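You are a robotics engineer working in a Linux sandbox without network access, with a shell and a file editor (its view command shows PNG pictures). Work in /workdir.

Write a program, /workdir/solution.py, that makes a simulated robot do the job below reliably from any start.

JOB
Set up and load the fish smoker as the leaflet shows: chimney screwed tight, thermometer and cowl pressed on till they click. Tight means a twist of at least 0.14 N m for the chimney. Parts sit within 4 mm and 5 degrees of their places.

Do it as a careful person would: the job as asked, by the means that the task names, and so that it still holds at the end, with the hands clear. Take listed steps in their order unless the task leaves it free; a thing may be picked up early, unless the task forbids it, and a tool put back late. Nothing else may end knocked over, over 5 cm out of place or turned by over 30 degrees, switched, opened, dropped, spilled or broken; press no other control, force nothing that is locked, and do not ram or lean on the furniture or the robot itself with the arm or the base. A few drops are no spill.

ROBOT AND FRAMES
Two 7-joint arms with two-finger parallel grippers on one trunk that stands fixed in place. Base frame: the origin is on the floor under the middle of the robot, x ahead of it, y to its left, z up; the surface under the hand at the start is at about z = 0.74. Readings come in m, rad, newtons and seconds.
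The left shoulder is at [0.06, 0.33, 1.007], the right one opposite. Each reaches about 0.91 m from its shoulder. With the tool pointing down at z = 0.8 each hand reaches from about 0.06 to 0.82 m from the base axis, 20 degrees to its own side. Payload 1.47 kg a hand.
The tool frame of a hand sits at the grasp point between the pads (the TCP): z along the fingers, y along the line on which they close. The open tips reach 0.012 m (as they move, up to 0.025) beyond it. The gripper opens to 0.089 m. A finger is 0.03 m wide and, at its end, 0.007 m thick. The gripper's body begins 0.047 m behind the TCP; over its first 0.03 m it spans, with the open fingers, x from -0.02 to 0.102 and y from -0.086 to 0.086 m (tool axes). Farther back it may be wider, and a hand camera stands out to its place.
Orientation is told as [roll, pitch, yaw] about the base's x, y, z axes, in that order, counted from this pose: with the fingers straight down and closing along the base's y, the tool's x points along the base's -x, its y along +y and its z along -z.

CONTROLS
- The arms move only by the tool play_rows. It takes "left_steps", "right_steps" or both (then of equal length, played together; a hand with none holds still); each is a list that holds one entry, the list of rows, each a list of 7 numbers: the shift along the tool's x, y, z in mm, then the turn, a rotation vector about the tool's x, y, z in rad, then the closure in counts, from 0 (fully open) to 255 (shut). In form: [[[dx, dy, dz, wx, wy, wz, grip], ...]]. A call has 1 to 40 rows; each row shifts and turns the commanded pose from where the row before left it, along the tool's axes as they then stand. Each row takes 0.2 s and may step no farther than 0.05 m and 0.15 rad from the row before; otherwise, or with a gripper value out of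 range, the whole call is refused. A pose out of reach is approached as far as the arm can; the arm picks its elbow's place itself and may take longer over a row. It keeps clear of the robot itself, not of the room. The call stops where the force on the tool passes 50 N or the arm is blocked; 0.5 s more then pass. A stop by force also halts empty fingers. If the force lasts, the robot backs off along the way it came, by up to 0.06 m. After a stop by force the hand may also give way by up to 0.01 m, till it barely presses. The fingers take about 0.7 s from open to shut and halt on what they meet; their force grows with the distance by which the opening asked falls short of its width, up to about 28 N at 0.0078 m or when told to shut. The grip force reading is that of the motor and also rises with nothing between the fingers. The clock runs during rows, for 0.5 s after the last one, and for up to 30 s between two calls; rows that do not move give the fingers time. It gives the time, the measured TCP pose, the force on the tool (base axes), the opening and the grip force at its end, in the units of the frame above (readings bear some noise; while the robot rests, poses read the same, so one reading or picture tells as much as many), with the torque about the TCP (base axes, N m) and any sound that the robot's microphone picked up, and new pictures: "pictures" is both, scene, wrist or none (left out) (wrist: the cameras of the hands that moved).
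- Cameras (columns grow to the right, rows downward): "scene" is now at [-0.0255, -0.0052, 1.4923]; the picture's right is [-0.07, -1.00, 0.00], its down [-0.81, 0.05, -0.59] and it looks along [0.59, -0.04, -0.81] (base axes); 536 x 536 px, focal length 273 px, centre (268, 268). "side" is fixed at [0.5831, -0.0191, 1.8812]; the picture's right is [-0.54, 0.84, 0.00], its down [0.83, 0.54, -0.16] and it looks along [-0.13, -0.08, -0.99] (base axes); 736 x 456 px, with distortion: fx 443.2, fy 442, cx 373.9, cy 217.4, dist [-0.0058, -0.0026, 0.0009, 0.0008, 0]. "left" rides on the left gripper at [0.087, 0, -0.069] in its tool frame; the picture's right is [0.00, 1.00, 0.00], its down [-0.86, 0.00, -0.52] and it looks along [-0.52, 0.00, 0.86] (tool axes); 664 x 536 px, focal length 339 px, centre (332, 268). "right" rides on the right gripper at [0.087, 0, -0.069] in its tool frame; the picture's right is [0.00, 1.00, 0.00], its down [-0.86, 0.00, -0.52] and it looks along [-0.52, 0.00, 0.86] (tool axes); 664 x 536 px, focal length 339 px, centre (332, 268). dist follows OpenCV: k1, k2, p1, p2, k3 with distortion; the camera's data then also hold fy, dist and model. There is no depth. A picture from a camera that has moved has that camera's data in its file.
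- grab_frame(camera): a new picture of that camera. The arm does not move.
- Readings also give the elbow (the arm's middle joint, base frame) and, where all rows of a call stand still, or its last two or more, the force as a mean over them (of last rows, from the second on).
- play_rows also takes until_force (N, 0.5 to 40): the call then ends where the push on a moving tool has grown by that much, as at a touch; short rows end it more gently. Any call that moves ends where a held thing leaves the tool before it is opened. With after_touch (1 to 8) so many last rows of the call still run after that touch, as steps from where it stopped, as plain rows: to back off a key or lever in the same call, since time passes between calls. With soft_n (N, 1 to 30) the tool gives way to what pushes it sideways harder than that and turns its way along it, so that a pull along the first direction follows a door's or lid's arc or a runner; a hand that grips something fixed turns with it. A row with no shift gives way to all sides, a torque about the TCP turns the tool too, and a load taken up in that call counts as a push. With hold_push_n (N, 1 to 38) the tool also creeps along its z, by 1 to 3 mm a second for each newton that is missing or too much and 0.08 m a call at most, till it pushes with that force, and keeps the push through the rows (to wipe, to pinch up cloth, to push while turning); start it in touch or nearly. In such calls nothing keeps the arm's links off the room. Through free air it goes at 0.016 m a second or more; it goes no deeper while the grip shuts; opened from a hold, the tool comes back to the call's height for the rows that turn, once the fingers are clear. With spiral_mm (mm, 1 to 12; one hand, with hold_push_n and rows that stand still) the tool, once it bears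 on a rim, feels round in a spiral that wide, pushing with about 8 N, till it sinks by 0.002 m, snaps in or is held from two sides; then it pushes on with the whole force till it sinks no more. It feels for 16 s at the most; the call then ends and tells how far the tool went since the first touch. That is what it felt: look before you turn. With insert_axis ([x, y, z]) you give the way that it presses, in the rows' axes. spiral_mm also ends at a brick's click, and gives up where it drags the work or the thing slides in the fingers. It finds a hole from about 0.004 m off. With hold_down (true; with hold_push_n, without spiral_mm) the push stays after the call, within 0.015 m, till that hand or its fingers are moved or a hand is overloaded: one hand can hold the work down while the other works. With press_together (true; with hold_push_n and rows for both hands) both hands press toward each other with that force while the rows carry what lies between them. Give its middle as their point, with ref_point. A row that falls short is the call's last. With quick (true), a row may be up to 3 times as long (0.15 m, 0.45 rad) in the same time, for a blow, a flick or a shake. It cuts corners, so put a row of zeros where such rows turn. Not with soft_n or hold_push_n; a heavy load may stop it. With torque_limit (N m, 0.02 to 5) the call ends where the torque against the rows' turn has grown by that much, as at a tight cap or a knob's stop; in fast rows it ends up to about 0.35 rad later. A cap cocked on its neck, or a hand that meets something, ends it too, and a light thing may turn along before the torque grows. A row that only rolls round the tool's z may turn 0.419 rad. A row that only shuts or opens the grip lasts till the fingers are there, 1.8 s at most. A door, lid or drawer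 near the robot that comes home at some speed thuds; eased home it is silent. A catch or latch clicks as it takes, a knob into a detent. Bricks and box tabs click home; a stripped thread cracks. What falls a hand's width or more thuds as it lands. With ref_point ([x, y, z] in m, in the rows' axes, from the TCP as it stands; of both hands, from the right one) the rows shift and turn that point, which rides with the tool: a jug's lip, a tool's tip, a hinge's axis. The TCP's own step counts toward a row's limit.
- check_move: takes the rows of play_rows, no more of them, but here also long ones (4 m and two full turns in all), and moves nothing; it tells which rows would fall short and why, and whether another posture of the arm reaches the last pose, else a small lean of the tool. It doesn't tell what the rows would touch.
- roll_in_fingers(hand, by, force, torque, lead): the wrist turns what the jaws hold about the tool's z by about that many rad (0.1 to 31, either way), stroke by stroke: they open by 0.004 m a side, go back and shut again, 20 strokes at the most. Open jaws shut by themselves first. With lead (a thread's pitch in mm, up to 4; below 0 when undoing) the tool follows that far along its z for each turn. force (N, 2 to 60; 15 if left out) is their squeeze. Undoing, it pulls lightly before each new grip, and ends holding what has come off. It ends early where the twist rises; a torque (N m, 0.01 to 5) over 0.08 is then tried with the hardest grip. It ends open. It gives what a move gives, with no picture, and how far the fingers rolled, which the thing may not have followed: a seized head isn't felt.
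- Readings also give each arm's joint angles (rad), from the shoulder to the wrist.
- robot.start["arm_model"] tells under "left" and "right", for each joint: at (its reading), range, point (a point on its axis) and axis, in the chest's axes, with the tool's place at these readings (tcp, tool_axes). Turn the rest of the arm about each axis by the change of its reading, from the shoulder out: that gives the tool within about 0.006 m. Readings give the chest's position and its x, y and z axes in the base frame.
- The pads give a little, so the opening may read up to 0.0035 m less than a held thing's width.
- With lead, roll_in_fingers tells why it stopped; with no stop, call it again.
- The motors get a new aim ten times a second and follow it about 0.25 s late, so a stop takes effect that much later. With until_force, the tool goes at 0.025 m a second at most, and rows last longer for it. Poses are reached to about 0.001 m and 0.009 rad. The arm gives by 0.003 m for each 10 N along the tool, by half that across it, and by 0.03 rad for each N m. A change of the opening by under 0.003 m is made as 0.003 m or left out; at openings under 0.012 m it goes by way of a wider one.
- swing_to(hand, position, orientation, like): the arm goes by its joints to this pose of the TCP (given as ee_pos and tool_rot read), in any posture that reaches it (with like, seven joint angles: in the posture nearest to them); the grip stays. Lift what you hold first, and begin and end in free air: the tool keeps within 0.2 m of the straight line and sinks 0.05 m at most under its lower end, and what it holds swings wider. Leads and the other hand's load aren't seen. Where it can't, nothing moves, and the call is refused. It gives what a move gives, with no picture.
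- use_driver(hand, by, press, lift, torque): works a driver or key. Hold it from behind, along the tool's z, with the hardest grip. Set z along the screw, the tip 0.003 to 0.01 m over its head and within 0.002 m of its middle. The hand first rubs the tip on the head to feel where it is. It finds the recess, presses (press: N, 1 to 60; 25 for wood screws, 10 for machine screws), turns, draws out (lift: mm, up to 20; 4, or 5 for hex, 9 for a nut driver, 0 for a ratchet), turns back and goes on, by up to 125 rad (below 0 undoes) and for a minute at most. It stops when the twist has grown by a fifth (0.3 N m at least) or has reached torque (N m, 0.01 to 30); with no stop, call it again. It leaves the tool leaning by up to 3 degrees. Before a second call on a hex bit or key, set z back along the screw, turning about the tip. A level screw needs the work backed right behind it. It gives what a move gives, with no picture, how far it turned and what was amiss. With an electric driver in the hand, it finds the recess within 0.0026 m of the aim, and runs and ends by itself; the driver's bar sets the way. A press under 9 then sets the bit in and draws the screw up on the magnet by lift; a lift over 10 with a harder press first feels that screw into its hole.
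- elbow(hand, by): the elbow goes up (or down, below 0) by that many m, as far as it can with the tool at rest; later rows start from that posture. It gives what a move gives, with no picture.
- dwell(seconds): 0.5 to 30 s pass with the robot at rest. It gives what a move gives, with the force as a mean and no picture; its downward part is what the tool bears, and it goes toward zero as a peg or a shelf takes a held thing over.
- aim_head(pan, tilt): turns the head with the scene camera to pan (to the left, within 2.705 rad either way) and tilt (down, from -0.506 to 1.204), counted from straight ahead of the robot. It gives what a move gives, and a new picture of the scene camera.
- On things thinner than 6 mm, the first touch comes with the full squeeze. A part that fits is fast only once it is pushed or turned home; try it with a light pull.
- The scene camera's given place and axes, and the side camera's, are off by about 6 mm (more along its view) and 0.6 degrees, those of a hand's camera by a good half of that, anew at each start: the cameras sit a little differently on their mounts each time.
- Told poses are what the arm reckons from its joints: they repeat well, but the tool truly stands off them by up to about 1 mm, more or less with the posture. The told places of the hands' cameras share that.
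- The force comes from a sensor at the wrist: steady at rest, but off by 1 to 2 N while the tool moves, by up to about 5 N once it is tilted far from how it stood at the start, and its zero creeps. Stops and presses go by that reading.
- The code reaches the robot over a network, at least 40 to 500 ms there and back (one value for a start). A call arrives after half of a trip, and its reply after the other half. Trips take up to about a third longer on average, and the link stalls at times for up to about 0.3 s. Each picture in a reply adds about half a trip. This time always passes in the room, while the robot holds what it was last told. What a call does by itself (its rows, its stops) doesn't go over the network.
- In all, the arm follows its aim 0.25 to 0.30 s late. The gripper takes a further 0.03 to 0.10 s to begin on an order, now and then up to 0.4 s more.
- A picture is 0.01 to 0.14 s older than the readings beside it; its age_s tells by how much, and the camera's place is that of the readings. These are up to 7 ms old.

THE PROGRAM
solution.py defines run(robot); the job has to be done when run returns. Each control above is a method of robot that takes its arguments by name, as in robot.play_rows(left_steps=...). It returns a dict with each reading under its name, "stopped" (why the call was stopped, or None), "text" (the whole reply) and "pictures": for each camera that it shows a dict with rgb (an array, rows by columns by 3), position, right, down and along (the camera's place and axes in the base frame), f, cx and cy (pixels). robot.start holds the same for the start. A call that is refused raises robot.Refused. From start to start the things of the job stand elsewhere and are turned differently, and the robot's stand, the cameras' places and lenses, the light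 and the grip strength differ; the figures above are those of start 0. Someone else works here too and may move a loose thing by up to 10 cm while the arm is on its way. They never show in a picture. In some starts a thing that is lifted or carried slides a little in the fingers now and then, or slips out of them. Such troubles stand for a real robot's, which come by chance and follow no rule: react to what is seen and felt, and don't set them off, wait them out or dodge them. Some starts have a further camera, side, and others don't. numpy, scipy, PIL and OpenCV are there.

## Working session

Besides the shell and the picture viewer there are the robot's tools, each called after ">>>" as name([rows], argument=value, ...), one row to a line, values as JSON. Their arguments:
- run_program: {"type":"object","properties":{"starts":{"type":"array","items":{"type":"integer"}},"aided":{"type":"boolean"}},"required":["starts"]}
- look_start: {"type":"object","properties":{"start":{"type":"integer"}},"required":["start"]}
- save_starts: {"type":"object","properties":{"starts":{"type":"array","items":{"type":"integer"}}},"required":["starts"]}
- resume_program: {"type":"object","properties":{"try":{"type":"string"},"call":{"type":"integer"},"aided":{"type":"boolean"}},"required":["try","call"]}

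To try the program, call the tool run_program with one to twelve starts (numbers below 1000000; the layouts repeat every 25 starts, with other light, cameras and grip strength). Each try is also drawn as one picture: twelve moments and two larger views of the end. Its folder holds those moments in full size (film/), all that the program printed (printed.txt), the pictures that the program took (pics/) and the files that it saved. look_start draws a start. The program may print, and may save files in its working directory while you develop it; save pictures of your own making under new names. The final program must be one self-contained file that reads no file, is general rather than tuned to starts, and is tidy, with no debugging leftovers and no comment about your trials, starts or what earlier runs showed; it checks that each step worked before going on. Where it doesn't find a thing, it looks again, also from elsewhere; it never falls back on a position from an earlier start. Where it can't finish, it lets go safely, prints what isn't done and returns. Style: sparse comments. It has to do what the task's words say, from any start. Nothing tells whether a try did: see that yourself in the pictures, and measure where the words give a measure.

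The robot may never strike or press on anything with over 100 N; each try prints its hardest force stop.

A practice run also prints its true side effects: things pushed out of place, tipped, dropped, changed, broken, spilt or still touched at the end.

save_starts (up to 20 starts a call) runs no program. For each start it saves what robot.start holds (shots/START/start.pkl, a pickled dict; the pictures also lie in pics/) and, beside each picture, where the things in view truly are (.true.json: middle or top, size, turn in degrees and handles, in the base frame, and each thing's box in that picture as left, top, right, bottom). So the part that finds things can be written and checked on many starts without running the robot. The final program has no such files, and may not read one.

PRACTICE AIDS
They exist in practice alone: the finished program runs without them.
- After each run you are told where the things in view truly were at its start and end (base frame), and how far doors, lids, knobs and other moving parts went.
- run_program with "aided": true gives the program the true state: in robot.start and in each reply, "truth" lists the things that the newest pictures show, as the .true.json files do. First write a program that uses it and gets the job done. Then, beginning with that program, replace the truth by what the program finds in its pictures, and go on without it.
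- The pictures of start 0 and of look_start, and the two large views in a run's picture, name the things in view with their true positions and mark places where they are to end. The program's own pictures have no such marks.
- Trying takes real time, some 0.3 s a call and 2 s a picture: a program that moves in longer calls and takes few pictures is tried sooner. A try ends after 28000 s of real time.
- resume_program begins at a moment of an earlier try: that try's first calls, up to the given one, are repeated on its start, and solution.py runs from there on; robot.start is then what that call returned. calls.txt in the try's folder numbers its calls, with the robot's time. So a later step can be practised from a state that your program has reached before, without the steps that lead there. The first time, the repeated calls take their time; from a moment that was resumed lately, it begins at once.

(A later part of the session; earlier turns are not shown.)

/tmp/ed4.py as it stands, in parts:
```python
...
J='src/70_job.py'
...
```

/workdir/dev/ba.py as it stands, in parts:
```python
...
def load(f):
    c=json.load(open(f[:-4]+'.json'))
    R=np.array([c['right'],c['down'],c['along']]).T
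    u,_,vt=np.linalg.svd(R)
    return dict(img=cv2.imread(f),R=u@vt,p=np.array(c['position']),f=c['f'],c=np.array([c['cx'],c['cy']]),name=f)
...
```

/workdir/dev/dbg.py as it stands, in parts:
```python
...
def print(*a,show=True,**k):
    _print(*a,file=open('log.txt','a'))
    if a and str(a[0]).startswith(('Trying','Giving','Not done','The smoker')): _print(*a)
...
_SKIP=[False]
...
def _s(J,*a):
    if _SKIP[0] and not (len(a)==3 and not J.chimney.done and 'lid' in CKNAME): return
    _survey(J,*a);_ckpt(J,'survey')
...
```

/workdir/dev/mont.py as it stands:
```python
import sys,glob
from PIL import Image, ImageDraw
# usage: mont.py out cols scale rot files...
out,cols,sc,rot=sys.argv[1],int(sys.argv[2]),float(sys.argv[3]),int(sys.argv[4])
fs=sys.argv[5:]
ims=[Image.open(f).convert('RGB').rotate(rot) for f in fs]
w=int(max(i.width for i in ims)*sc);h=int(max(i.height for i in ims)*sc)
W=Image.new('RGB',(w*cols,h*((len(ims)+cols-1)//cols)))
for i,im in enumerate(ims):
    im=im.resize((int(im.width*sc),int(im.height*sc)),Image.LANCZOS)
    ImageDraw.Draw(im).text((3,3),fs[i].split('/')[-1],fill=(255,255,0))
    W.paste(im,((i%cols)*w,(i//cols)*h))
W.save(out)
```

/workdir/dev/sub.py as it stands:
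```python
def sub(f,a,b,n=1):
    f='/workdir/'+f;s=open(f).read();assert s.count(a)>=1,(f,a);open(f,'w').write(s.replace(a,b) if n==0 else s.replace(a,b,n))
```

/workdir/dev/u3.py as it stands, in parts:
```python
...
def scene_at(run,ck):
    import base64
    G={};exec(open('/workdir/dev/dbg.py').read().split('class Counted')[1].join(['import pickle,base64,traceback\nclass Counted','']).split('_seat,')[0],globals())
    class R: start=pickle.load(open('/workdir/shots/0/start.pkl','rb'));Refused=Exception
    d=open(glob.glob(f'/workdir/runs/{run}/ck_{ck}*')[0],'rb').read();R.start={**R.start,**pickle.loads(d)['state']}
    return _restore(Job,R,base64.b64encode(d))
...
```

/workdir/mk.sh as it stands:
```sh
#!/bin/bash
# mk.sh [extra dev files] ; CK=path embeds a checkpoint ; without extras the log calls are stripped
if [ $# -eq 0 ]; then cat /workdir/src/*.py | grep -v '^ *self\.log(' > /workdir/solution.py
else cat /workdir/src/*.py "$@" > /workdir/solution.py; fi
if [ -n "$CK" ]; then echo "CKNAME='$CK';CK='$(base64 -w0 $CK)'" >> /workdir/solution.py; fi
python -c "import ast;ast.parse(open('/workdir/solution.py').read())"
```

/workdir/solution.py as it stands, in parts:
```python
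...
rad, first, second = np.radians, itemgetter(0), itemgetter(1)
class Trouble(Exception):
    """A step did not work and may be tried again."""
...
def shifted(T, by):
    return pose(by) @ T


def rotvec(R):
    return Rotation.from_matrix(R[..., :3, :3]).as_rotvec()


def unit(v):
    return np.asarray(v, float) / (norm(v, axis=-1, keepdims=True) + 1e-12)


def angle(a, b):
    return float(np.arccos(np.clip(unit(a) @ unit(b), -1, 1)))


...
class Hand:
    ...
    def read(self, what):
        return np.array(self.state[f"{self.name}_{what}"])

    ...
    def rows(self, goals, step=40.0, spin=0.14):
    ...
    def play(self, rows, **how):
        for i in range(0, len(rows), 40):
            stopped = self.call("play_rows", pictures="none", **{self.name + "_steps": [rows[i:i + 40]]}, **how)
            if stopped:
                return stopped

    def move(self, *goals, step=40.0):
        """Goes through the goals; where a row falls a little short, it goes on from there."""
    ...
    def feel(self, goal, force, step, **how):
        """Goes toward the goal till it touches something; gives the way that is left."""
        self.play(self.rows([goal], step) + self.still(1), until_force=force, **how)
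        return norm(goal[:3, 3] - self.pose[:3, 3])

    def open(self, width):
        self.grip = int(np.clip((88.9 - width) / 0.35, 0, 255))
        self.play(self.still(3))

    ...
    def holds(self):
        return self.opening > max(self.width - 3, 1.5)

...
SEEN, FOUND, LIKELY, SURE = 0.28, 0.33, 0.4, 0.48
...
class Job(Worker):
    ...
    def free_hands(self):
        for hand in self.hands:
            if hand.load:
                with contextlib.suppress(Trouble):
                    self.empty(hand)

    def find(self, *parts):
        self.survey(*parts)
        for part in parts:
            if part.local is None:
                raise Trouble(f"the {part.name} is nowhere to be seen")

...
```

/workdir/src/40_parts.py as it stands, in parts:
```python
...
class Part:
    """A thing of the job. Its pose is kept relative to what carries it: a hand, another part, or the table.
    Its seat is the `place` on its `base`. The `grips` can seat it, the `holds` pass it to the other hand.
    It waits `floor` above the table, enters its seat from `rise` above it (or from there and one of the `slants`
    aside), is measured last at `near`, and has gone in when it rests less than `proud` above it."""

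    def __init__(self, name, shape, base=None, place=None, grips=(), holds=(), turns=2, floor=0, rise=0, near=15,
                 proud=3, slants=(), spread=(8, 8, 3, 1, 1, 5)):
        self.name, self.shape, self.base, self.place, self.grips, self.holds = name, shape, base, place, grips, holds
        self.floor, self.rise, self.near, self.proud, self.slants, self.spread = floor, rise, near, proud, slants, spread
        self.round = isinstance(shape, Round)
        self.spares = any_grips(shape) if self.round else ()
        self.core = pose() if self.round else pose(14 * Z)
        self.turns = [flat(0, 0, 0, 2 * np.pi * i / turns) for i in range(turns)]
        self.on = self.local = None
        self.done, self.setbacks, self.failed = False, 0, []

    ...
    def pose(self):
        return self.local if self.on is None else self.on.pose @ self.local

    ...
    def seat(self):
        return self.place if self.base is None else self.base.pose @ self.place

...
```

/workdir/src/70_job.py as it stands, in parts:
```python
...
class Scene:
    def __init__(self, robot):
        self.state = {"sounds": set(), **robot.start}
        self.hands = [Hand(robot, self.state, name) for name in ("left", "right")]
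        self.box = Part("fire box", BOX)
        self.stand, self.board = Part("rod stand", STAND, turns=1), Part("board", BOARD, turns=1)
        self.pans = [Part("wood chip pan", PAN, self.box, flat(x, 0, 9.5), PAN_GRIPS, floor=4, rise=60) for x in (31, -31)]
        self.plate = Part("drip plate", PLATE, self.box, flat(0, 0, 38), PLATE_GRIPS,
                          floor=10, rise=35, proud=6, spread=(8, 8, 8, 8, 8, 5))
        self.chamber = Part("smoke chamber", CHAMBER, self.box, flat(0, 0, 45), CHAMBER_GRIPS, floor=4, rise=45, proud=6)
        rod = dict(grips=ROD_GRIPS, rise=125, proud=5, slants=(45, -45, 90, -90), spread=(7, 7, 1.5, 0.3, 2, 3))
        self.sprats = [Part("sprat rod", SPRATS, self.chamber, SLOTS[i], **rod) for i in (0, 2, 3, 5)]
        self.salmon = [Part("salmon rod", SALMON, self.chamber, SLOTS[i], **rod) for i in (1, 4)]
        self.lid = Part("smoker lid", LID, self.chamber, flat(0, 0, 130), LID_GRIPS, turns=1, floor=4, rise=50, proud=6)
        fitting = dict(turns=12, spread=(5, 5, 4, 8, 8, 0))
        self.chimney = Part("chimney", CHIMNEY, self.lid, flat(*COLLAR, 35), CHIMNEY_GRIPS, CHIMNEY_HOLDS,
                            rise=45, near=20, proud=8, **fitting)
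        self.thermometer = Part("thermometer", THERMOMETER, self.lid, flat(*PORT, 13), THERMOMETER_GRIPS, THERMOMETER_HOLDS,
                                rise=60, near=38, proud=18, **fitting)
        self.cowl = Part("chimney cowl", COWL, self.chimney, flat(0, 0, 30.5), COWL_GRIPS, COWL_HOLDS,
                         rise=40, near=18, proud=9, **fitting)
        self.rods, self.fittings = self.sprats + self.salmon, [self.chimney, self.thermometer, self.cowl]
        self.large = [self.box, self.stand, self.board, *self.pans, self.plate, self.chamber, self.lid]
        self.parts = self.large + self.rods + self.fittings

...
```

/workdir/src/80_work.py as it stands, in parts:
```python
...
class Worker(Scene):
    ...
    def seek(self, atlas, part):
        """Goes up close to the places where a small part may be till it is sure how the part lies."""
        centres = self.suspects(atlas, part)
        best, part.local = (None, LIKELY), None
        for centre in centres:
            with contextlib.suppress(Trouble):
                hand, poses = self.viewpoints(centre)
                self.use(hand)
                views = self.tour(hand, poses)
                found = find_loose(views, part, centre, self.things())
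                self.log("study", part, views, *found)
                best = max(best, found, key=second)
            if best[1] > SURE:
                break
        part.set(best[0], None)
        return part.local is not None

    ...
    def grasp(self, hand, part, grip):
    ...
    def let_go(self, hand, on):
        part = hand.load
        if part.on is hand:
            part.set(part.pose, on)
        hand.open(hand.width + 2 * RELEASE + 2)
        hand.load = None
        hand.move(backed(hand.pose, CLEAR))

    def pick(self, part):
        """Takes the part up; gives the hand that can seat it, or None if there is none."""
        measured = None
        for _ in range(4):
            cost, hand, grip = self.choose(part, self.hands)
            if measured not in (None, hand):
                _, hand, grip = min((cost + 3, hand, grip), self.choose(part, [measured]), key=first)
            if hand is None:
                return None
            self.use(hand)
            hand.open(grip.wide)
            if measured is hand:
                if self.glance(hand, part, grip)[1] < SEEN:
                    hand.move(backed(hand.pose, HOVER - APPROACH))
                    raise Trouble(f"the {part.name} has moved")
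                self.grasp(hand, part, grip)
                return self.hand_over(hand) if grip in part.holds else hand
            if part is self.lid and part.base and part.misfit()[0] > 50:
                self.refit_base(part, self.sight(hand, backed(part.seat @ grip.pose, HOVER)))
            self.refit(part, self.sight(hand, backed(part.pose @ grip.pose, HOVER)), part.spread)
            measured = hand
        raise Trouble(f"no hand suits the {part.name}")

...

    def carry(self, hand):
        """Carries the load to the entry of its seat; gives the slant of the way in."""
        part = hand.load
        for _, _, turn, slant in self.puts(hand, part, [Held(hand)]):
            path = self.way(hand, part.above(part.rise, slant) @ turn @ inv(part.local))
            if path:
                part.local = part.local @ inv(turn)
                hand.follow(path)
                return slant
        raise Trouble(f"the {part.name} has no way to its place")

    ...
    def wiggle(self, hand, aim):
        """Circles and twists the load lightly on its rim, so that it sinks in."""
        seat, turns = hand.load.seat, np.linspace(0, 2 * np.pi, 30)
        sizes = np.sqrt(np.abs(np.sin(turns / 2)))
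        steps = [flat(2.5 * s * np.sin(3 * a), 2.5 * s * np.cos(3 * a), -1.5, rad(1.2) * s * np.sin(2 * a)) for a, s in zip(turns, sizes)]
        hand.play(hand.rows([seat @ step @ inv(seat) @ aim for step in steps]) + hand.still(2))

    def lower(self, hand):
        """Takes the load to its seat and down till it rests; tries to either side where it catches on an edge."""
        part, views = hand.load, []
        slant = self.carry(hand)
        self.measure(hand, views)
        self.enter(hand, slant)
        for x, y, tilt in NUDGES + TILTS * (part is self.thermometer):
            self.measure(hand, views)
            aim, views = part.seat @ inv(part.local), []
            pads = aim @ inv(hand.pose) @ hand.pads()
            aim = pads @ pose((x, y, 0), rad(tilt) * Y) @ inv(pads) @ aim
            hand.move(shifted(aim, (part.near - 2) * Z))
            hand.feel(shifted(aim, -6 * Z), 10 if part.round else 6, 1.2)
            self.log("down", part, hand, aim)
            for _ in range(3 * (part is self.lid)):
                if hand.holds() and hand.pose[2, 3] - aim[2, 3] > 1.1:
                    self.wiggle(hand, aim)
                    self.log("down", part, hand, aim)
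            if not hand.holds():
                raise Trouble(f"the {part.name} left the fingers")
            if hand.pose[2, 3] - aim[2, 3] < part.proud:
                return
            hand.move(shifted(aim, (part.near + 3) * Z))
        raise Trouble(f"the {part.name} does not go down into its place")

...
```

```bash
cd /workdir; for s in 200 203 206 210; do echo == $s; grep -E "DROP|FOUND|truth|RESULT" runs/030_start$s/log.txt | uniq | sed 's/array//; s/ \+/ /g' | cut -c1-130 | awk '/DROP/{n=0} {if(n<3||/RESULT/)print; n++}'; done
```

```text
== 200
DROP sprat rod row 8 from [607. 179. 869.8] hand now [ 571.1 -10.7 1054.9] {'thud'}
FOUND sprat rod (([573.2, 21.4, 920.8]), [-0.13, -0.98, -0.13])
FOUND sprat rod (([588.3, -42.9, 891.5]), [-0.94, 0.15, -0.3])
RESULT FAIL sprat rod no grip takes the sprat rod to its place
DROP sprat rod row 6 from [607.6 261.8 871.5] hand now [ 587.3 126.6 1054.5] {'thud'}
FOUND sprat rod (([606.2, 165.5, 810.8]), [0.56, -0.7, 0.45])
 truth sprat rod [0.591, 0.185, 0.799] yaw -118.0 tilt 64
RESULT FAIL sprat rod no grip takes the sprat rod to its place
DROP sprat rod row 2 from [608.6 218.6 874. ] hand now [ 609.2 220.8 1053.6] set()
FOUND sprat rod (([613.2, 222.4, 839.9]), [-0.03, -0.05, 1.0])
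 truth sprat rod [0.614, 0.223, 0.813] yaw -88.0 tilt 4
RESULT ok sprat rod 1
RESULT FAIL sprat rod no grip takes the sprat rod to its place
DROP salmon rod row 7 from [608.6 139.2 870.8] hand now [ 563.3 -43.3 1047.8] {'thud'}
FOUND salmon rod (([610.2, 183. , 756.1]), [0.52, -0.82, -0.25])
FOUND salmon rod (([610.4, 182.8, 756.3]), [0.52, -0.81, -0.27])
RESULT FAIL salmon rod no grip takes the salmon rod to its place
DROP salmon rod row 5 from [608.5 99.3 870.4] hand now [ 586.9 9.5 1041.6] {'thud'}
FOUND salmon rod (([607.3, 82.5, 843.8]), [0.08, -0.03, 1.0])
 truth salmon rod [0.607, 0.08, 0.824] yaw -90.0 tilt 0
RESULT ok salmon rod 2
== 203
DROP sprat rod row 5 from [681.4 159.8 867.8] hand now [ 660.3 23.8 1040.8] {'thud'}
FOUND sprat rod (([ 658.7, -152.6, 904.1]), [-0.92, 0.09, -0.37])
FOUND sprat rod (([ 653.2, -124.1, 886.3]), [0.02, 0.96, -0.29])
RESULT FAIL sprat rod no grip takes the sprat rod to its place
RESULT FAIL sprat rod no grip takes the sprat rod to its place
RESULT FAIL sprat rod no grip takes the sprat rod to its place
DROP sprat rod row 3 from [685.3 77.6 869.2] hand now [ 680.1 46.4 1040.9] set()
FOUND sprat rod (([692.3, 78.6, 835.8]), [-0.01, -0.01, 1.0])
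 truth sprat rod [0.692, 0.079, 0.81] yaw -90.0 tilt 0
RESULT ok sprat rod 1
RESULT FAIL salmon rod no grip takes the salmon rod to its place
DROP salmon rod row 5 from [686.8 36.1 870.8] hand now [ 668.3 -57.1 1042.1] {'thud'}
FOUND salmon rod (([688.5, 30.6, 845.6]), [-0.0, -0.01, 1.0])
 truth salmon rod [0.688, 0.031, 0.824] yaw -89.0 tilt 0
RESULT ok salmon rod 1
== 206
DROP sprat rod row 4 from [579.2 187.7 868.9] hand now [ 577.8 137.1 1041.3] {'thud'}
FOUND sprat rod (([584.2, 188.2, 842.2]), [0.08, -0.07, 0.99])
 truth sprat rod [0.582, 0.19, 0.816] yaw -89.0 tilt 6
RESULT ok sprat rod 1
DROP sprat rod row 2 from [583.3 147.1 870.2] hand now [ 582.9 147.7 1054.6] set()
FOUND sprat rod (([587.1, 147.1, 836.6]), [-0.0, 0.0, 1.0])
 truth sprat rod [0.587, 0.147, 0.81] yaw -88.0 tilt 0
RESULT ok sprat rod 1
DROP sprat rod row 7 from [579.4 228.9 869.8] hand now [ 566.9 88.7 1043.6] {'thud'}
FOUND sprat rod (([575. , 148.1, 830.6]), [0.22, -0.23, 0.95])
 truth sprat rod [0.57, 0.156, 0.807] yaw -120.0 tilt 18
RESULT ok sprat rod 1
DROP sprat rod row 2 from [573.1 269.8 871.7] hand now [ 573.2 269. 1040.4] set()
FOUND sprat rod (([571.8, 271.3, 836.8]), [-0.0, -0.01, 1.0])
 truth sprat rod [0.572, 0.271, 0.81] yaw -87.0 tilt 0
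RESULT ok sprat rod 2
DROP salmon rod row 8 from [575. 106.7 870.1] hand now [ 545.5 -1.6 1043.3] {'thud'}
FOUND salmon rod (([ 665.6, -122.2, 863.7]), [1.0, -0.03, -0.09])
FOUND salmon rod None
RESULT FAIL salmon rod the salmon rod is nowhere to be seen
DROP salmon rod row 8 from [582.3 67.4 872.5] hand now [ 594.9 -18.2 1043.4] {'thud'}
FOUND salmon rod (([563.8, 19.3, 807.4]), [-0.4, -0.31, 0.86])
 truth salmon rod [0.575, 0.027, 0.789] yaw -144.0 tilt 32
RESULT ok salmon rod 1
== 210
DROP sprat rod row 3 from [599.3 183.5 869.9] hand now [ 592.1 150.6 1054.5] {'thud'}
FOUND sprat rod (([605.3, 182.3, 839.8]), [-0.07, -0.04, 1.0])
 truth sprat rod [0.607, 0.183, 0.815] yaw -90.0 tilt 5
RESULT ok sprat rod 1
DROP sprat rod row 7 from [599.7 224.3 870.3] hand now [ 560.8 60.2 1056.3] {'thud'}
FOUND sprat rod (([545. , -15.3, 893.6]), [0.21, 0.96, -0.2])
FOUND sprat rod None
RESULT FAIL sprat rod the sprat rod is nowhere to be seen
DROP sprat rod row 7 from [603.3 265.6 871.2] hand now [ 566.4 95.2 1044.4] {'thud'}
FOUND sprat rod (([595.2, 183.7, 829.4]), [0.32, -0.03, 0.95])
 truth sprat rod [0.587, 0.184, 0.806] yaw -96.0 tilt 17
RESULT FAIL sprat rod no grip takes the sprat rod to its place
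RESULT FAIL sprat rod no grip takes the sprat rod to its place
RESULT FAIL salmon rod no grip takes the salmon rod to its place
RESULT FAIL salmon rod no grip takes the salmon rod to its place
```

```bash
cd /workdir && for s in 200 203 206 210; do echo == $s; grep -E "study|DROP" runs/030_start$s/log.txt | sed 's/array//; s/ \+/ /g' | awk '/DROP/{print "DROP"; next} $NF>0.36{print}' | cut -c1-110 | head -24; done; grep -n -A12 "FOUND sprat rod (array(\[595.2" runs/030_start210/log.txt | cut -c1-200
```

```text
== 200
DROP
230/109 10 study sprat (([ 577.9, -190.6, 896.2]), [-0.97, 0.12, -0.21]) 0.39
355/156 13 study sprat (([573.2, 21.4, 920.8]), [-0.13, -0.98, -0.13]) 0.42
421/180 15 study sprat (([549.1, -81.3, 882.3]), [0.11, 0.99, -0.09]) 0.37
749/304 22 study sprat (([571. , 21.7, 920.8]), [-0.13, -0.99, -0.1]) 0.39
781/316 23 study sprat (([552.8, -69.7, 884.6]), [0.07, 0.96, -0.28]) 0.37
812/328 24 study sprat (([550. , -81.7, 884.6]), [0.06, 0.99, -0.14]) 0.39
845/340 25 study sprat (([ 552.4, -117.9, 886. ]), [0.97, -0.1, 0.23]) 0.38
1002/409 28 study sprat (([572.9, 21.1, 919.7]), [-0.13, -0.99, -0.11]) 0.41
1034/421 29 study sprat (([588.3, -42.9, 891.5]), [-0.94, 0.15, -0.3]) 0.41
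1066/433 30 study sprat (([561.1, -82.4, 870.4]), [0.29, -0.46, 0.84]) 0.38
1097/445 31 study sprat (([ 552.4, -115.5, 880.8]), [0.96, -0.1, 0.28]) 0.38
DROP
1328/541 37 study sprat (([606.2, 165.5, 810.8]), [0.56, -0.7, 0.45]) 0.57
1419/580 38 study sprat (([606.3, 165.6, 811.2]), [0.55, -0.71, 0.44]) 0.6
DROP
1542/637 41 study sprat (([613.2, 222.4, 839.9]), [-0.03, -0.05, 1.0]) 0.59
1687/703 50 study sprat (([610.8, 304.1, 838.1]), [0.0, -0.01, 1.0]) 0.65
1782/743 51 study sprat (([610.6, 304.2, 837.6]), [0.0, -0.01, 1.0]) 0.66
DROP
1903/799 54 study salmon (([549. , -63.7, 891.2]), [0.14, 0.97, -0.18]) 0.4
1941/814 55 study salmon (([610.2, 183. , 756.1]), [0.52, -0.82, -0.25]) 0.58
2033/855 56 study salmon (([610.4, 182.8, 756.3]), [0.52, -0.81, -0.27]) 0.54
DROP
== 203
DROP
462/193 16 study sprat (([643.4, -81.9, 915.5]), [-0.05, -0.98, -0.19]) 0.37
498/206 17 study sprat (([ 658.7, -152.6, 904.1]), [-0.92, 0.09, -0.37]) 0.44
592/244 18 study sprat (([ 661.5, -159.6, 899.8]), [-0.94, 0.07, -0.33]) 0.39
771/308 23 study sprat (([695.7, -3.7, 816.6]), [-0.23, 0.0, 0.97]) 0.41
801/319 24 study sprat (([ 653.2, -124.1, 886.3]), [0.02, 0.96, -0.29]) 0.43
931/372 26 study sprat (([690.3, 120.3, 836.1]), [-0.0, -0.02, 1.0]) 0.58
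1028/413 27 study sprat (([690.5, 120.1, 835.9]), [0.0, -0.02, 1.0]) 0.59
1131/455 28 study sprat (([689.7, 201.9, 835.7]), [-0.0, -0.0, 1.0]) 0.61
1237/497 29 study sprat (([690.2, 202.3, 836.1]), [-0.01, -0.02, 1.0]) 0.58
DROP
1386/561 32 study sprat (([692.3, 78.6, 835.8]), [-0.01, -0.01, 1.0]) 0.57
1529/626 41 study salmon (([692.3, -3.4, 834.3]), [0.01, -0.03, 1.0]) 0.6
1612/662 42 study salmon (([692.4, -3.6, 835.1]), [0.0, -0.01, 1.0]) 0.68
DROP
1738/720 45 study salmon (([688.5, 30.6, 845.6]), [-0.0, -0.01, 1.0]) 0.49
== 206
DROP
211/113 10 study sprat (([584.2, 188.2, 842.2]), [0.08, -0.07, 0.99]) 0.57
DROP
385/204 21 study sprat (([587.1, 147.1, 836.6]), [-0.0, 0.0, 1.0]) 0.64
DROP
593/309 33 study sprat (([575. , 148.1, 830.6]), [0.22, -0.23, 0.95]) 0.53
733/382 43 study sprat (([573.8, 270.3, 837. ]), [-0.0, 0.01, 1.0]) 0.64
DROP
848/441 46 study sprat (([571.8, 271.3, 836.8]), [-0.0, -0.01, 1.0]) 0.65
DROP
1099/565 60 study salmon (([ 665.6, -122.2, 863.7]), [1.0, -0.03, -0.09]) 0.43
1706/833 76 study salmon (([466. , -40.3, 918.2]), [-0.02, -1.0, -0.01]) 0.4
DROP
2204/1070 89 study salmon (([563.8, 19.3, 807.4]), [-0.4, -0.31, 0.86]) 0.59
== 210
DROP
219/116 10 study sprat (([605.3, 182.3, 839.8]), [-0.07, -0.04, 1.0]) 0.59
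DROP
427/220 22 study sprat (([365.3, -99.3, 795.6]), [0.92, 0.11, -0.38]) 0.37
617/298 28 study sprat (([511.4, -75.7, 889.5]), [0.2, 0.97, -0.1]) 0.38
687/335 29 study sprat (([365.2, -96.8, 796.8]), [0.94, 0.17, -0.31]) 0.37
784/378 32 study sprat (([545. , -15.3, 893.6]), [0.21, 0.96, -0.2]) 0.41
842/402 34 study sprat (([548.2, -68.3, 885.2]), [-0.98, -0.03, -0.2]) 0.37
872/414 35 study sprat (([ 518.5, -110.6, 881. ]), [0.97, -0.19, 0.14]) 0.41
981/464 37 study sprat (([543.6, -20.9, 888.4]), [0.19, 0.91, -0.37]) 0.39
1268/591 45 study sprat (([366. , -95.3, 801.4]), [0.93, 0.09, -0.34]) 0.37
1371/636 48 study sprat (([543.8, -15.1, 891.8]), [0.24, 0.96, -0.17]) 0.4
1736/803 59 study sprat (([558.8, -29.9, 882.1]), [-0.95, 0.16, -0.28]) 0.38
1764/815 60 study sprat (([545.8, -69.1, 892.3]), [-0.26, -0.88, -0.41]) 0.4
DROP
1910/887 64 study sprat (([595.2, 183.7, 829.4]), [0.32, -0.03, 0.95]) 0.57
2017/943 67 study sprat (([544.7, -72. , 897.6]), [-0.28, -0.86, -0.42]) 0.38
2176/1009 72 study sprat (([542.6, 21. , 920.7]), [-0.16, -0.85, -0.51]) 0.39
2473/1145 80 study sprat (([542. , 21.5, 919.7]), [-0.18, -0.98, -0.1]) 0.39
2695/1251 86 study sprat (([365.4, -95.8, 798.5]), [0.94, 0.11, -0.32]) 0.37
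2757/1279 88 study sprat (([542.2, 21.8, 919.4]), [-0.18, -0.98, -0.1]) 0.39
2814/1303 90 study sprat (([546.7, -82. , 889.1]), [-0.93, 0.19, -0.3]) 0.4
3030/1398 95 study sprat (([542.1, 21.5, 919.8]), [-0.18, -0.97, -0.13]) 0.39
3158/1459 98 study sprat (([362.3, -97.7, 797.9]), [0.94, 0.07, -0.35]) 0.37
127:FOUND sprat rod (array([595.2, 183.7, 829.4]), [0.32, -0.03, 0.95])
128-   truth sprat rod [0.587, 0.184, 0.806] yaw -96.0 tilt 17
129-1925/893 65 fit sprat [-0.5 -0.7  1.7 -1.3  0.6 -0.3] 0.55
130-1930/897 66 glance sprat [-0.2  0.9  0.4 -1.3  0.9 -0. ] 0.59
131-1936/900 grip sprat left 6.0 27.6 short -0.3 lean 2 [-0.2  0.2  0.9] [-0.   0.5  0.4  1.8 -0.2  1.   0.3]
132-Trying again: the left hand was held up: stopped in row 4 (left hand): the held thing left the tool; the commanded pose is now the measured one.
133-1984/932 locate chamber (array([530.3, -92.2, 785.4]), -101) 0.42
134-1984/932 locate rod (array([749.6, 147.2, 742.4]), -124) 0.44
135-1984/932 locate board (array([379.2, -90.4, 739.9]), -90) 0.48
136-1984/932 locate pan (array([510.3, 174.4, 749.2]), 59) 0.69
137-1984/932 locate pan (array([563.8, 147.4, 748.3]), -121) 0.61
138-1984/932 locate plate (array([641.2, 431.9, 747. ]), 91) 0.55
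139-1984/932 locate lid (array([ 450.9, -404.6,  742.9]), -90) 0.59
```

```bash
cd /workdir && cat > /tmp/ed10.py <<'E'
exec(open('/workdir/dev/sub.py').read())
sub('src/80_work.py','''        best, part.local = (None, LIKELY), None
''','''        best, part.local = (None, LIKELY if part.round else SURE), None
''')
sub('src/80_work.py','''    def carry(self, hand):
        """Carries the load to the entry of its seat; gives the slant of the way in."""
        part = hand.load
''','''    def draw_out(self, hand):
        """Lifts a rod that has fallen askew gently, giving way to the rails that it may be caught under."""
        start, way = hand.pose, unit(hand.load.pose[:3, 2] + Z * (hand.load.setbacks % 2 == 0))
        hand.feel(shifted(start, 100 * way), 5, 5, soft_n=1)
        if hand.pose[2, 3] < start[2, 3] + 60:
            hand.move(start)
            self.let_go(hand, None)
            raise Trouble("the rod is caught")

    def carry(self, hand):
        """Carries the load to the entry of its seat; gives the slant of the way in."""
        part = hand.load
''')
sub('src/80_work.py','''                self.grasp(hand, part, grip)
                return''','''                self.grasp(hand, part, grip)
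                if part in self.rods and angle(part.pose[:3, 2], Z) > rad(8):
                    self.draw_out(hand)
                return''')
sub('src/80_work.py','''            for _ in range(3 * (part is self.lid)):
                if hand.holds() and hand.pose[2, 3] - aim[2, 3] > 1.1:
                    self.wiggle(hand, aim)
''','''            for _ in range(3 * (part in (self.lid, self.chimney))):
                if hand.holds() and hand.pose[2, 3] - aim[2, 3] > part.rest + 1.1:
                    self.wiggle(hand, shifted(aim, part.rest * Z))
''')
sub('src/40_parts.py','''    aside), is measured last at `near`, and has gone in when it rests less than `proud` above it."""
''','''    aside), is measured last at `near`, should come to `rest` so high above it, and is lifted again if it stays `proud`."""
''')
sub('src/40_parts.py','''                 proud=3, slants=(), spread''','''                 rest=0, proud=3, slants=(), spread''')
sub('src/40_parts.py','''        self.floor, self.rise, self.near, self.proud, self.slants, self.spread = floor, rise, near, proud, slants, spread
''','''        self.floor, self.rise, self.near, self.rest, self.proud = floor, rise, near, rest, proud
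        self.slants, self.spread = slants, spread
''')
sub('src/70_job.py','rise=45, near=20, proud=8,','rise=45, near=20, rest=6.3, proud=11,')
sub('dev/dbg.py',"if _SKIP[0] and not (len(a)==3","if _SKIP[0] and len(a)>2 and not (len(a)==3")
E
python /tmp/ed10.py && CK=runs/029_start113/ck_497_survey.pkl ./mk.sh dev/dbg.py && cat >> solution.py <<'E'
def _a2(J):
    p=[r for r in J.sprats if not r.done][0];J.find(p);p.setbacks=1;J.seat(p)
Job.assemble=_a2
E
ls runs/030_start210/ck* runs/029_start124/ck*
```

```text
runs/029_start124/ck_070_survey.pkl
runs/029_start124/ck_103_wood_chip_pan.pkl
runs/029_start124/ck_157_wood_chip_pan.pkl
runs/029_start124/ck_188_drip_plate.pkl
runs/029_start124/ck_217_smoke_chamber.pkl
runs/029_start124/ck_245_sprat_rod.pkl
runs/029_start124/ck_271_sprat_rod.pkl
runs/029_start124/ck_297_sprat_rod.pkl
runs/029_start124/ck_323_sprat_rod.pkl
runs/029_start124/ck_347_salmon_rod.pkl
runs/029_start124/ck_373_salmon_rod.pkl
runs/029_start124/ck_406_smoker_lid.pkl
runs/029_start124/ck_476_survey.pkl
runs/029_start124/ck_510_chimney.pkl
runs/029_start124/ck_575_survey.pkl
runs/029_start124/ck_604_thermometer.pkl
runs/029_start124/ck_635_chimney_cowl.pkl
runs/030_start210/ck_028_survey.pkl
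runs/030_start210/ck_055_smoke_chamber.pkl
runs/030_start210/ck_116_survey.pkl
runs/030_start210/ck_1303_survey.pkl
runs/030_start210/ck_146_sprat_rod.pkl
runs/030_start210/ck_1677_survey.pkl
runs/030_start210/ck_1942_survey.pkl
runs/030_start210/ck_1985_survey.pkl
runs/030_start210/ck_2028_survey.pkl
runs/030_start210/ck_2065_survey.pkl
runs/030_start210/ck_2102_survey.pkl
runs/030_start210/ck_426_survey.pkl
runs/030_start210/ck_815_survey.pkl
runs/030_start210/ck_887_survey.pkl
```

>>> resume_program(try="029_start113", call=497)

```text
start 113: the program ran to its end; ended at 1086 s after 71 calls; force stops 0; side effects: none; picture: runs/031_start113/film.png
truly, at the start (base frame, m): fire box middle [0.623, -0.04, 0.767], turned -90.0 degrees; drip plate middle [0.466, 0.329, 0.766], turned 86.0 degrees; smoke chamber middle [0.7, -0.349, 0.811], turned -81.0 degrees; wood chip pan middle [0.483, 0.165, 0.755], turned -89.0 degrees; wood chip pan middle [0.565, 0.167, 0.755], turned -89.0 degrees; sprat rod middle [0.686, 0.352, 0.81], turned -89.0 degrees; salmon rod middle [0.69, 0.188, 0.814], turned -89.0 degrees; sprat rod middle [0.687, 0.311, 0.81], turned -89.0 degrees; sprat rod middle [0.688, 0.27, 0.81], turned -89.0 degrees; salmon rod middle [0.691, 0.147, 0.814], turned -89.0 degrees; sprat rod middle [0.689, 0.229, 0.81], turned -89.0 degrees; smoker lid middle [0.53, -0.377, 0.764], turned -81.0 degrees; thermometer middle [0.476, 0.087, 0.759], turned -94.0 degrees; chimney middle [0.482, -0.048, 0.769], turned 6.0 degrees; chimney cowl middle [0.471, -0.124, 0.766], turned 7.0 degrees; fittings holder middle [0.462, -0.053, 0.763], turned -93.0 degrees
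truly, at the end (base frame, m): fire box middle [0.623, -0.04, 0.767], turned -90.0 degrees; drip plate middle [0.624, -0.041, 0.791], turned 90.0 degrees; smoke chamber middle [0.623, -0.04, 0.852], turned -90.0 degrees; wood chip pan middle [0.624, -0.071, 0.76], turned -90.0 degrees; wood chip pan middle [0.623, -0.009, 0.76], turned -90.0 degrees; sprat rod middle [0.624, 0.041, 0.86], turned -90.0 degrees; salmon rod middle [0.69, 0.189, 0.814], turned -89.0 degrees; sprat rod middle [0.623, -0.024, 0.86], turned -90.0 degrees; sprat rod middle [0.624, -0.056, 0.86], turned -90.0 degrees; salmon rod middle [0.691, 0.148, 0.814], turned -89.0 degrees; sprat rod middle [0.623, -0.119, 0.86], turned -90.0 degrees; smoker lid middle [0.53, -0.377, 0.764], turned -81.0 degrees; thermometer middle [0.476, 0.087, 0.759], turned -94.0 degrees; chimney middle [0.482, -0.048, 0.769], turned 6.0 degrees; chimney cowl middle [0.471, -0.124, 0.766], turned 7.0 degrees
Not done: smoker lid, salmon rod, salmon rod, chimney, thermometer, chimney cowl
```

```bash
cd /workdir; cat runs/031_start113/log.txt | cut -c1-160; CK=runs/030_start210/ck_887_survey.pkl ./mk.sh dev/dbg.py && cat >> solution.py <<'E'
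_feel=Hand.feel
def _f(h,g,*a,**k):
    s=h.pose;r=_feel(h,g,*a,**k);print('feel',h.pose[:3,3]-s[:3,3],np.degrees(rotvec(h.pose@inv(s))),h.read('force'),h.state['stopped']);return r
Hand.feel=_f
def _a2(J):
    p=[r for r in J.sprats if r.local is not None and angle(r.pose[:3,2],Z)>.2][0];p.setbacks=1
    for i in range(3):
        try: J.seat(p);break
        except Trouble as t: print('Trying again',t);p.setbacks+=1;J.free_hands();J.find(p)
Job.assemble=_a2
E
```

```text
989/524 locate chamber (array([624.7, -38.6, 782.1]), 90) 0.45
989/524 locate rod (array([689.1, 253.3, 738.5]), -89) 0.51
989/524 locate board (array([463.2, -51.9, 733.9]), -92) 0.61
989/524 locate lid (array([ 532.2, -378.3,  742.9]), -80) 0.59
1029/539 1 study sprat (array([660.6, 223.7, 829.9]), [0.24, -0.03, 0.97]) 0.58
1046/546 2 fit sprat [ 0.2  0.6 -1.2 -0.8 -0.4 -0.2] 0.56
1051/550 3 glance sprat [-0.2  0.   0.4 -0.2  0.3 -0. ] 0.62
1056/553 grip sprat left 6.0 27.5 short 0.0 lean 2 [0.4 0.9 0.4] [ 0.3  0.6 -0.2  1.6  0.1  1.  -0. ]
1064/556 4 held sprat [-0.1  0.2  0.8  0.2  0.3 -0.1] 0.6
1064/556 5 fit chamber [-0.2 -0.6 -1.3 -0.   0.2 -0.1] 0.6
1071/559 6 held sprat [-0.   0.1  0.1  0.1  0.1 -0. ] 0.59
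1071/559 7 fit chamber [ 0.4 -0.3 -1.7 -0.2  0.2 -0. ] 0.55
1076/561 down sprat [ 0.8 -0.2 -0.1] [-0.1, -0.08, -0.13] [0.1 0.8 0. ] stopped in row 16 (left hand): the force
1081/566 8 fit chamber [-0.   0.9 -1.2  0.1  0.4  0. ] 0.5
1081/566 9 fit sprat [-0.4 -0.1 -0.3  0.2 -0.6 -0. ] 0.56
1081/566 misfit sprat [ 0.7 -0.   0.7]
Not done: smoker lid, salmon rod, salmon rod, chimney, thermometer, chimney cowl
```

>>> resume_program(try="030_start210", call=887, aided=true)

```text
start 210: the program ran to its end; ended at 2250 s after 176 calls; force stops 0; side effects: fs rod3 on the floor; picture: runs/032_start210/film.png
truly, at the start (base frame, m): fire box middle [0.527, -0.091, 0.767], turned -101.0 degrees; drip plate middle [0.433, 0.294, 0.765], turned -105.0 degrees; smoke chamber middle [0.621, -0.407, 0.811], turned -90.0 degrees; wood chip pan middle [0.397, 0.123, 0.755], turned -90.0 degrees; wood chip pan middle [0.489, 0.142, 0.755], turned 90.0 degrees; sprat rod middle [0.604, 0.306, 0.81], turned -90.0 degrees; salmon rod middle [0.604, 0.142, 0.814], turned -90.0 degrees; sprat rod middle [0.604, 0.265, 0.81], turned -90.0 degrees; sprat rod middle [0.604, 0.224, 0.81], turned -90.0 degrees; salmon rod middle [0.604, 0.101, 0.814], turned -90.0 degrees; sprat rod middle [0.604, 0.183, 0.81], turned -90.0 degrees; smoker lid middle [0.449, -0.406, 0.764], turned -90.0 degrees; thermometer middle [0.376, -0.022, 0.778], turned -90.0 degrees; chimney middle [0.376, -0.09, 0.778], turned -90.0 degrees; chimney cowl middle [0.337, -0.193, 0.761], turned -143.0 degrees; fittings holder middle [0.376, -0.09, 0.763], turned -90.0 degrees
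truly, at the end (base frame, m): fire box middle [0.527, -0.091, 0.767], turned -101.0 degrees; drip plate middle [0.43, 0.295, 0.765], turned -105.0 degrees; smoke chamber middle [0.527, -0.091, 0.852], turned 79.0 degrees; wood chip pan middle [0.395, 0.124, 0.755], turned -90.0 degrees; wood chip pan middle [0.487, 0.142, 0.755], turned 91.0 degrees; sprat rod middle [0.601, 0.307, 0.81], turned -90.0 degrees; salmon rod middle [0.603, 0.143, 0.814], turned -90.0 degrees; sprat rod middle [0.585, 0.183, 0.807], turned -95.0 degrees; sprat rod middle [0.363, 0.397, 0.062], turned 70.0 degrees; salmon rod middle [0.602, 0.102, 0.814], turned -90.0 degrees; sprat rod middle [0.513, -0.169, 0.86], turned -101.0 degrees; smoker lid middle [0.449, -0.406, 0.764], turned -90.0 degrees; thermometer middle [0.376, -0.022, 0.778], turned -90.0 degrees; chimney middle [0.376, -0.09, 0.778], turned -90.0 degrees; chimney cowl middle [0.337, -0.193, 0.761], turned -143.0 degrees; smoker tray middle [0.534, -0.406, 0.746], turned -90.0 degrees
Trying again the rod is caught
Trying again the rod is caught
Trying again the rod is caught
Not done: wood chip pan, wood chip pan, drip plate, smoker lid, sprat rod, sprat rod, sprat rod, salmon rod, salmon rod, chimney, thermometer, chimney cowl
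```

```bash
cd /workdir; cat runs/032_start210/log.txt | cut -c1-200
```

```text
1920/893 1 fit sprat [-0.4 -0.9  1.3 -0.7  0.4 -0.4] 0.52
1925/897 2 glance sprat [-0.2  1.1  0.4 -1.7  0.8  0. ] 0.6
feel [ -2.1   0.2 -34.8] [ 0.   0.5 -0. ] [-0.4  0.2  0.8] None
1931/900 grip sprat left 6.0 27.5 short 0.3 lean 3 [-0.2  0.3  0.8] [-0.   0.5  0.3  1.7 -0.2  1.   0.3]
feel [ 2.6 -0.2  7.7] [0.  0.1 0. ] [-0.7 -0.1 -1.6] stopped in row 4 (left hand): the force on the tool changed by as much as was asked; the commanded pose now lies on the row's line, as far along as
Trying again the rod is caught
1974/930 locate chamber (array([529.7, -91.2, 785.7]), -101) 0.41
1974/930 locate rod (array([608. , 203.3, 738.2]), -90) 0.54
1974/930 locate board (array([379.4, -90.5, 740.6]), -91) 0.47
1974/930 locate pan (array([399.1, 120.4, 748.5]), 91) 0.71
1974/930 locate pan (array([492.3, 140.7, 742.2]), 91) 0.6
1974/930 locate plate (array([437.1, 291.9, 750.4]), -105) 0.61
1974/930 locate lid (array([ 450.7, -404.4,  743.4]), -90) 0.58
2016/945 3 study sprat (array([595. , 182.9, 829.1]), [0.32, -0.02, 0.95]) 0.56
2032/951 4 fit sprat [ 0.2 -0.2  0.3 -0.3  0.1  0.4] 0.53
2036/955 5 glance sprat [-0.3  0.5  1.7 -1.8  0.2 -0. ] 0.59
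feel [ -2.2  -1.6 -34.7] [-0.  0. -0.] [-0.4 -0.1  0.7] None
2042/958 grip sprat left 6.0 27.7 short -0.0 lean 3 [-0.3 -0.1  1.3] [ 0.   0.5  0.3  1.7 -0.1  1.   0.3]
feel [1.6 0.1 6.9] [0.  0.2 0. ] [-0.3  0.  -1.7] stopped in row 4 (left hand): the force on the tool changed by as much as was asked; the commanded pose now lies on the row's line, as far along as th
Trying again the rod is caught
2086/988 locate chamber (array([528.8, -90.3, 785.3]), -101) 0.39
2086/988 locate rod (array([605.2, 203. , 738. ]), -90) 0.5
2086/988 locate board (array([379.7, -88. , 742.7]), -90) 0.46
2086/988 locate pan (array([396.6, 120.4, 750.5]), 91) 0.73
2086/988 locate pan (array([489.4, 141.9, 741.5]), -89) 0.59
2086/988 locate plate (array([434. , 292.8, 750. ]), -105) 0.56
2086/988 locate lid (array([ 450.5, -404.7,  742.2]), -90) 0.6
2127/1003 6 study sprat (array([594.9, 182.5, 828.8]), [0.3, -0.03, 0.95]) 0.57
2143/1009 7 fit sprat [-0.2  0.5 -1.   0.4  0.8  0.6] 0.52
2148/1013 8 glance sprat [-0.   2.2 -1.  -1.   0.3  0. ] 0.52
feel [ -1.8   0.1 -33.9] [ 0.  -0.3  0.5] [-0.4  0.1  0.8] None
2153/1016 grip sprat left 6.0 28.0 short 0.6 lean 3 [-0.2  0.4  0.9] [ 0.1  0.5  0.2  1.7 -0.1  1.   0.2]
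feel [ 2.7 -0.6  8.2] [-0.   0.3  0. ] [-0.6  0.2 -0.4] stopped in row 4 (left hand): the force on the tool changed by as much as was asked; the commanded pose now lies on the row's line, as far along
Trying again the rod is caught
2197/1046 locate chamber (array([529.9, -91.2, 785.2]), -101) 0.43
2197/1046 locate rod (array([605.6, 203.9, 737.6]), -90) 0.52
2197/1046 locate board (array([379.4, -90.3, 740.1]), -90) 0.47
2197/1046 locate pan (array([396.1, 120.8, 748.9]), -88) 0.74
2197/1046 locate pan (array([490. , 141.6, 741.4]), 91) 0.61
2197/1046 locate plate (array([435.5, 289. , 756.3]), -105) 0.6
2197/1046 locate lid (array([ 450.8, -404.6,  743.5]), -90) 0.59
2238/1061 9 study sprat (array([593.9, 182.9, 829.8]), [0.35, -0.02, 0.94]) 0.56
Not done: wood chip pan, wood chip pan, drip plate, smoker lid, sprat rod, sprat rod, sprat rod, salmon rod, salmon rod, chimney, thermometer, chimney cowl
```

```bash
cd /workdir && cat > /tmp/ed11.py <<'E'
exec(open('/workdir/dev/sub.py').read())
sub('src/80_work.py','''        """Lifts a rod that has fallen askew gently, giving way to the rails that it may be caught under."""
        start, way = hand.pose, unit(hand.load.pose[:3, 2] + Z * (hand.load.setbacks % 2 == 0))
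        hand.feel(shifted(start, 100 * way), 5, 5, soft_n=1)
''','''        """Lifts a rod that has fallen askew gently; if it was caught under a rail before, it is turned aside first."""
        start, rod = hand.pose, hand.load
        turned = pose(start[:3, 3], 0.35 * (-1, 0, 1)[rod.setbacks % 3] * Z) @ pose(turn=start[:3, :3])
        hand.play(hand.rows([turned, shifted(turned, 100 * rod.pose[:3, 2])], 5, 0.03), until_force=5, soft_n=1)
''')
E
python /tmp/ed11.py;  CK=runs/030_start210/ck_887_survey.pkl ./mk.sh dev/dbg.py && cat >> solution.py <<'E'
_play=Hand.play
def _f(h,g,**k):
    s=h.pose;r=_play(h,g,**k)
    if 'soft_n' in k: print('feel',h.pose[:3,3]-s[:3,3],np.degrees(rotvec(h.pose@inv(s))),h.read('force'),r)
    return r
Hand.play=_f
def _a2(J):
    p=[r for r in J.sprats if r.local is not None and angle(r.pose[:3,2],Z)>.2][0];p.setbacks=2
    for i in range(2):
        try: J.seat(p);break
        except Trouble as t: print('Trying again',t);p.setbacks+=1;J.free_hands()
Job.assemble=_a2
E
```

```text
(no output)
```

>>> resume_program(try="030_start210", call=887, aided=true)

```text
start 210: the program ran to its end; ended at 1996 s after 49 calls; force stops 0; side effects: fs rod3 on the floor; picture: runs/033_start210/film.png
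truly, at the start (base frame, m): fire box middle [0.527, -0.091, 0.767], turned -101.0 degrees; drip plate middle [0.433, 0.294, 0.765], turned -105.0 degrees; smoke chamber middle [0.621, -0.407, 0.811], turned -90.0 degrees; wood chip pan middle [0.397, 0.123, 0.755], turned -90.0 degrees; wood chip pan middle [0.489, 0.142, 0.755], turned 90.0 degrees; sprat rod middle [0.604, 0.306, 0.81], turned -90.0 degrees; salmon rod middle [0.604, 0.142, 0.814], turned -90.0 degrees; sprat rod middle [0.604, 0.265, 0.81], turned -90.0 degrees; sprat rod middle [0.604, 0.224, 0.81], turned -90.0 degrees; salmon rod middle [0.604, 0.101, 0.814], turned -90.0 degrees; sprat rod middle [0.604, 0.183, 0.81], turned -90.0 degrees; smoker lid middle [0.449, -0.406, 0.764], turned -90.0 degrees; thermometer middle [0.376, -0.022, 0.778], turned -90.0 degrees; chimney middle [0.376, -0.09, 0.778], turned -90.0 degrees; chimney cowl middle [0.337, -0.193, 0.761], turned -143.0 degrees; fittings holder middle [0.376, -0.09, 0.763], turned -90.0 degrees
truly, at the end (base frame, m): fire box middle [0.527, -0.091, 0.767], turned -101.0 degrees; drip plate middle [0.433, 0.295, 0.765], turned -105.0 degrees; smoke chamber middle [0.527, -0.092, 0.852], turned 79.0 degrees; wood chip pan middle [0.397, 0.124, 0.755], turned -90.0 degrees; wood chip pan middle [0.489, 0.142, 0.755], turned 91.0 degrees; sprat rod middle [0.604, 0.306, 0.81], turned -90.0 degrees; salmon rod middle [0.606, 0.143, 0.814], turned -90.0 degrees; sprat rod middle [0.531, -0.077, 0.86], turned -101.0 degrees; sprat rod middle [0.363, 0.397, 0.062], turned 70.0 degrees; salmon rod middle [0.604, 0.102, 0.814], turned -90.0 degrees; sprat rod middle [0.513, -0.17, 0.86], turned -101.0 degrees; smoker lid middle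 [0.449, -0.406, 0.764], turned -90.0 degrees; thermometer middle [0.376, -0.022, 0.778], turned -90.0 degrees; chimney middle [0.376, -0.09, 0.778], turned -90.0 degrees; chimney cowl middle [0.337, -0.193, 0.761], turned -143.0 degrees; smoker tray middle [0.534, -0.406, 0.746], turned -90.0 degrees
Trying again the rod is caught
Not done: wood chip pan, wood chip pan, drip plate, smoker lid, sprat rod, sprat rod, salmon rod, salmon rod, chimney, thermometer, chimney cowl
```

```bash
cd /workdir; cat runs/033_start210/log.txt | cut -c1-160
```

```text
1920/893 1 fit sprat [-0.6 -0.3  0.8 -0.2  0.9 -0.3] 0.52
1925/897 2 glance sprat [ 0.1  0.6  0.9 -2.3  0.4 -0. ] 0.58
1931/900 grip sprat left 6.0 27.4 short -0.1 lean 3 [-0.4  0.2  0.7] [-0.   0.5  0.3  1.7 -0.2  1.   0.3]
feel [ 4.8 -0.7 18.4] [-0.1  0.2 19.9] [ 0.7  0.  -1. ] stopped in row 18 (left hand): the force on the tool changed by as much as was asked; the commanded pose
Trying again the rod is caught
1945/909 3 fit sprat [-0.4 -0.2  0.2 -0.7  1.1  0.4] 0.56
1950/913 4 glance sprat [ 0.1  1.   0.6 -1.9 -0.   0. ] 0.57
1956/916 grip sprat left 6.0 27.8 short -0.8 lean 3 [0.1 0.1 1. ] [-0.   0.5  0.3  1.7 -0.1  1.   0.3]
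feel [27.7 -0.6 95.1] [  0.1   0.1 -20.2] [-0.3  0.  -0.1] None
1967/920 5 held sprat [-0.1 -1.   1.6  2.5  0.1  0.1] 0.57
1967/920 6 fit chamber [ 1.4  2.4 -1.7  0.6 -0.1  0.1] 0.56
1974/923 7 held sprat [-0.1 -0.4 -1.3 -0.8  0.3 -0.1] 0.57
1974/923 8 fit chamber [-0.  -0.1 -1.5  0.4 -0.1  0.1] 0.34
1978/925 down sprat [ 0.  -1.  11.6] [-0.17, -0.24, 0.3] [-1.   0.7  2. ] stopped in row 8 (left hand): the force 
1980/927 9 held sprat [ 0.   0.   0.1  0.2 -0.1  0.1] 0.54
1980/927 10 fit chamber [ 0.7 -4.7 -0.9 -0.9 -0.2 -0.1] 0.36
1985/929 down sprat [ 0.5 -0.6  1.9] [-0.09, -0.41, -0.07] [-0.1  0.7  1.6] stopped in row 15 (left hand): the force
1990/934 11 fit chamber [ 0.   3.4 -2.   0.5 -0.1 -0.1] 0.5
1990/934 12 fit sprat [-0.3 -0.7 -0.   0.4  2.2  0.1] 0.53
1990/934 misfit sprat [0.3 0.8 2.2]
Not done: wood chip pan, wood chip pan, drip plate, smoker lid, sprat rod, sprat rod, salmon rod, salmon rod, chimney, thermometer, chimney cowl
```

```bash
cd /workdir && python dev/mont.py pics/a.png 2 0.9 0 runs/033_start210/f006* runs/033_start210/f008* runs/033_start210/f010* runs/033_start210/f011*; grep -h "fit chamber" runs/02[89]*/log.txt | awk '{print $NF}' | sort -n | awk '{a[NR]=$1} END{print NR,a[1],a[2],a[3],a[5],a[int(NR/10)],a[int(NR/2)]}'; grep "fit chamber" runs/030_start210/log.txt | head
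```

```text
302 ] 0.1] 0.1] 0.3] 0.47 0.55
66/34 1 fit chamber [ 2.3 -2.  -0.2 -0.4 -0.6 -0. ] 0.56
100/55 7 fit chamber [-0.3  1.1 -0.9 -0.1  0.3 -0.1] 0.48
100/55 misfit chamber [ 0.7 -0.1  0.3]
260/136 14 fit chamber [ 0.8  1.5 -0.8  0.2  0.1  0. ] 0.63
267/139 16 fit chamber [ 0.2  0.  -0.8  0.3 -0.  -0.1] 0.57
277/146 17 fit chamber [-0.5 -0.1 -0.7  0.2  0.1  0. ] 0.58
```

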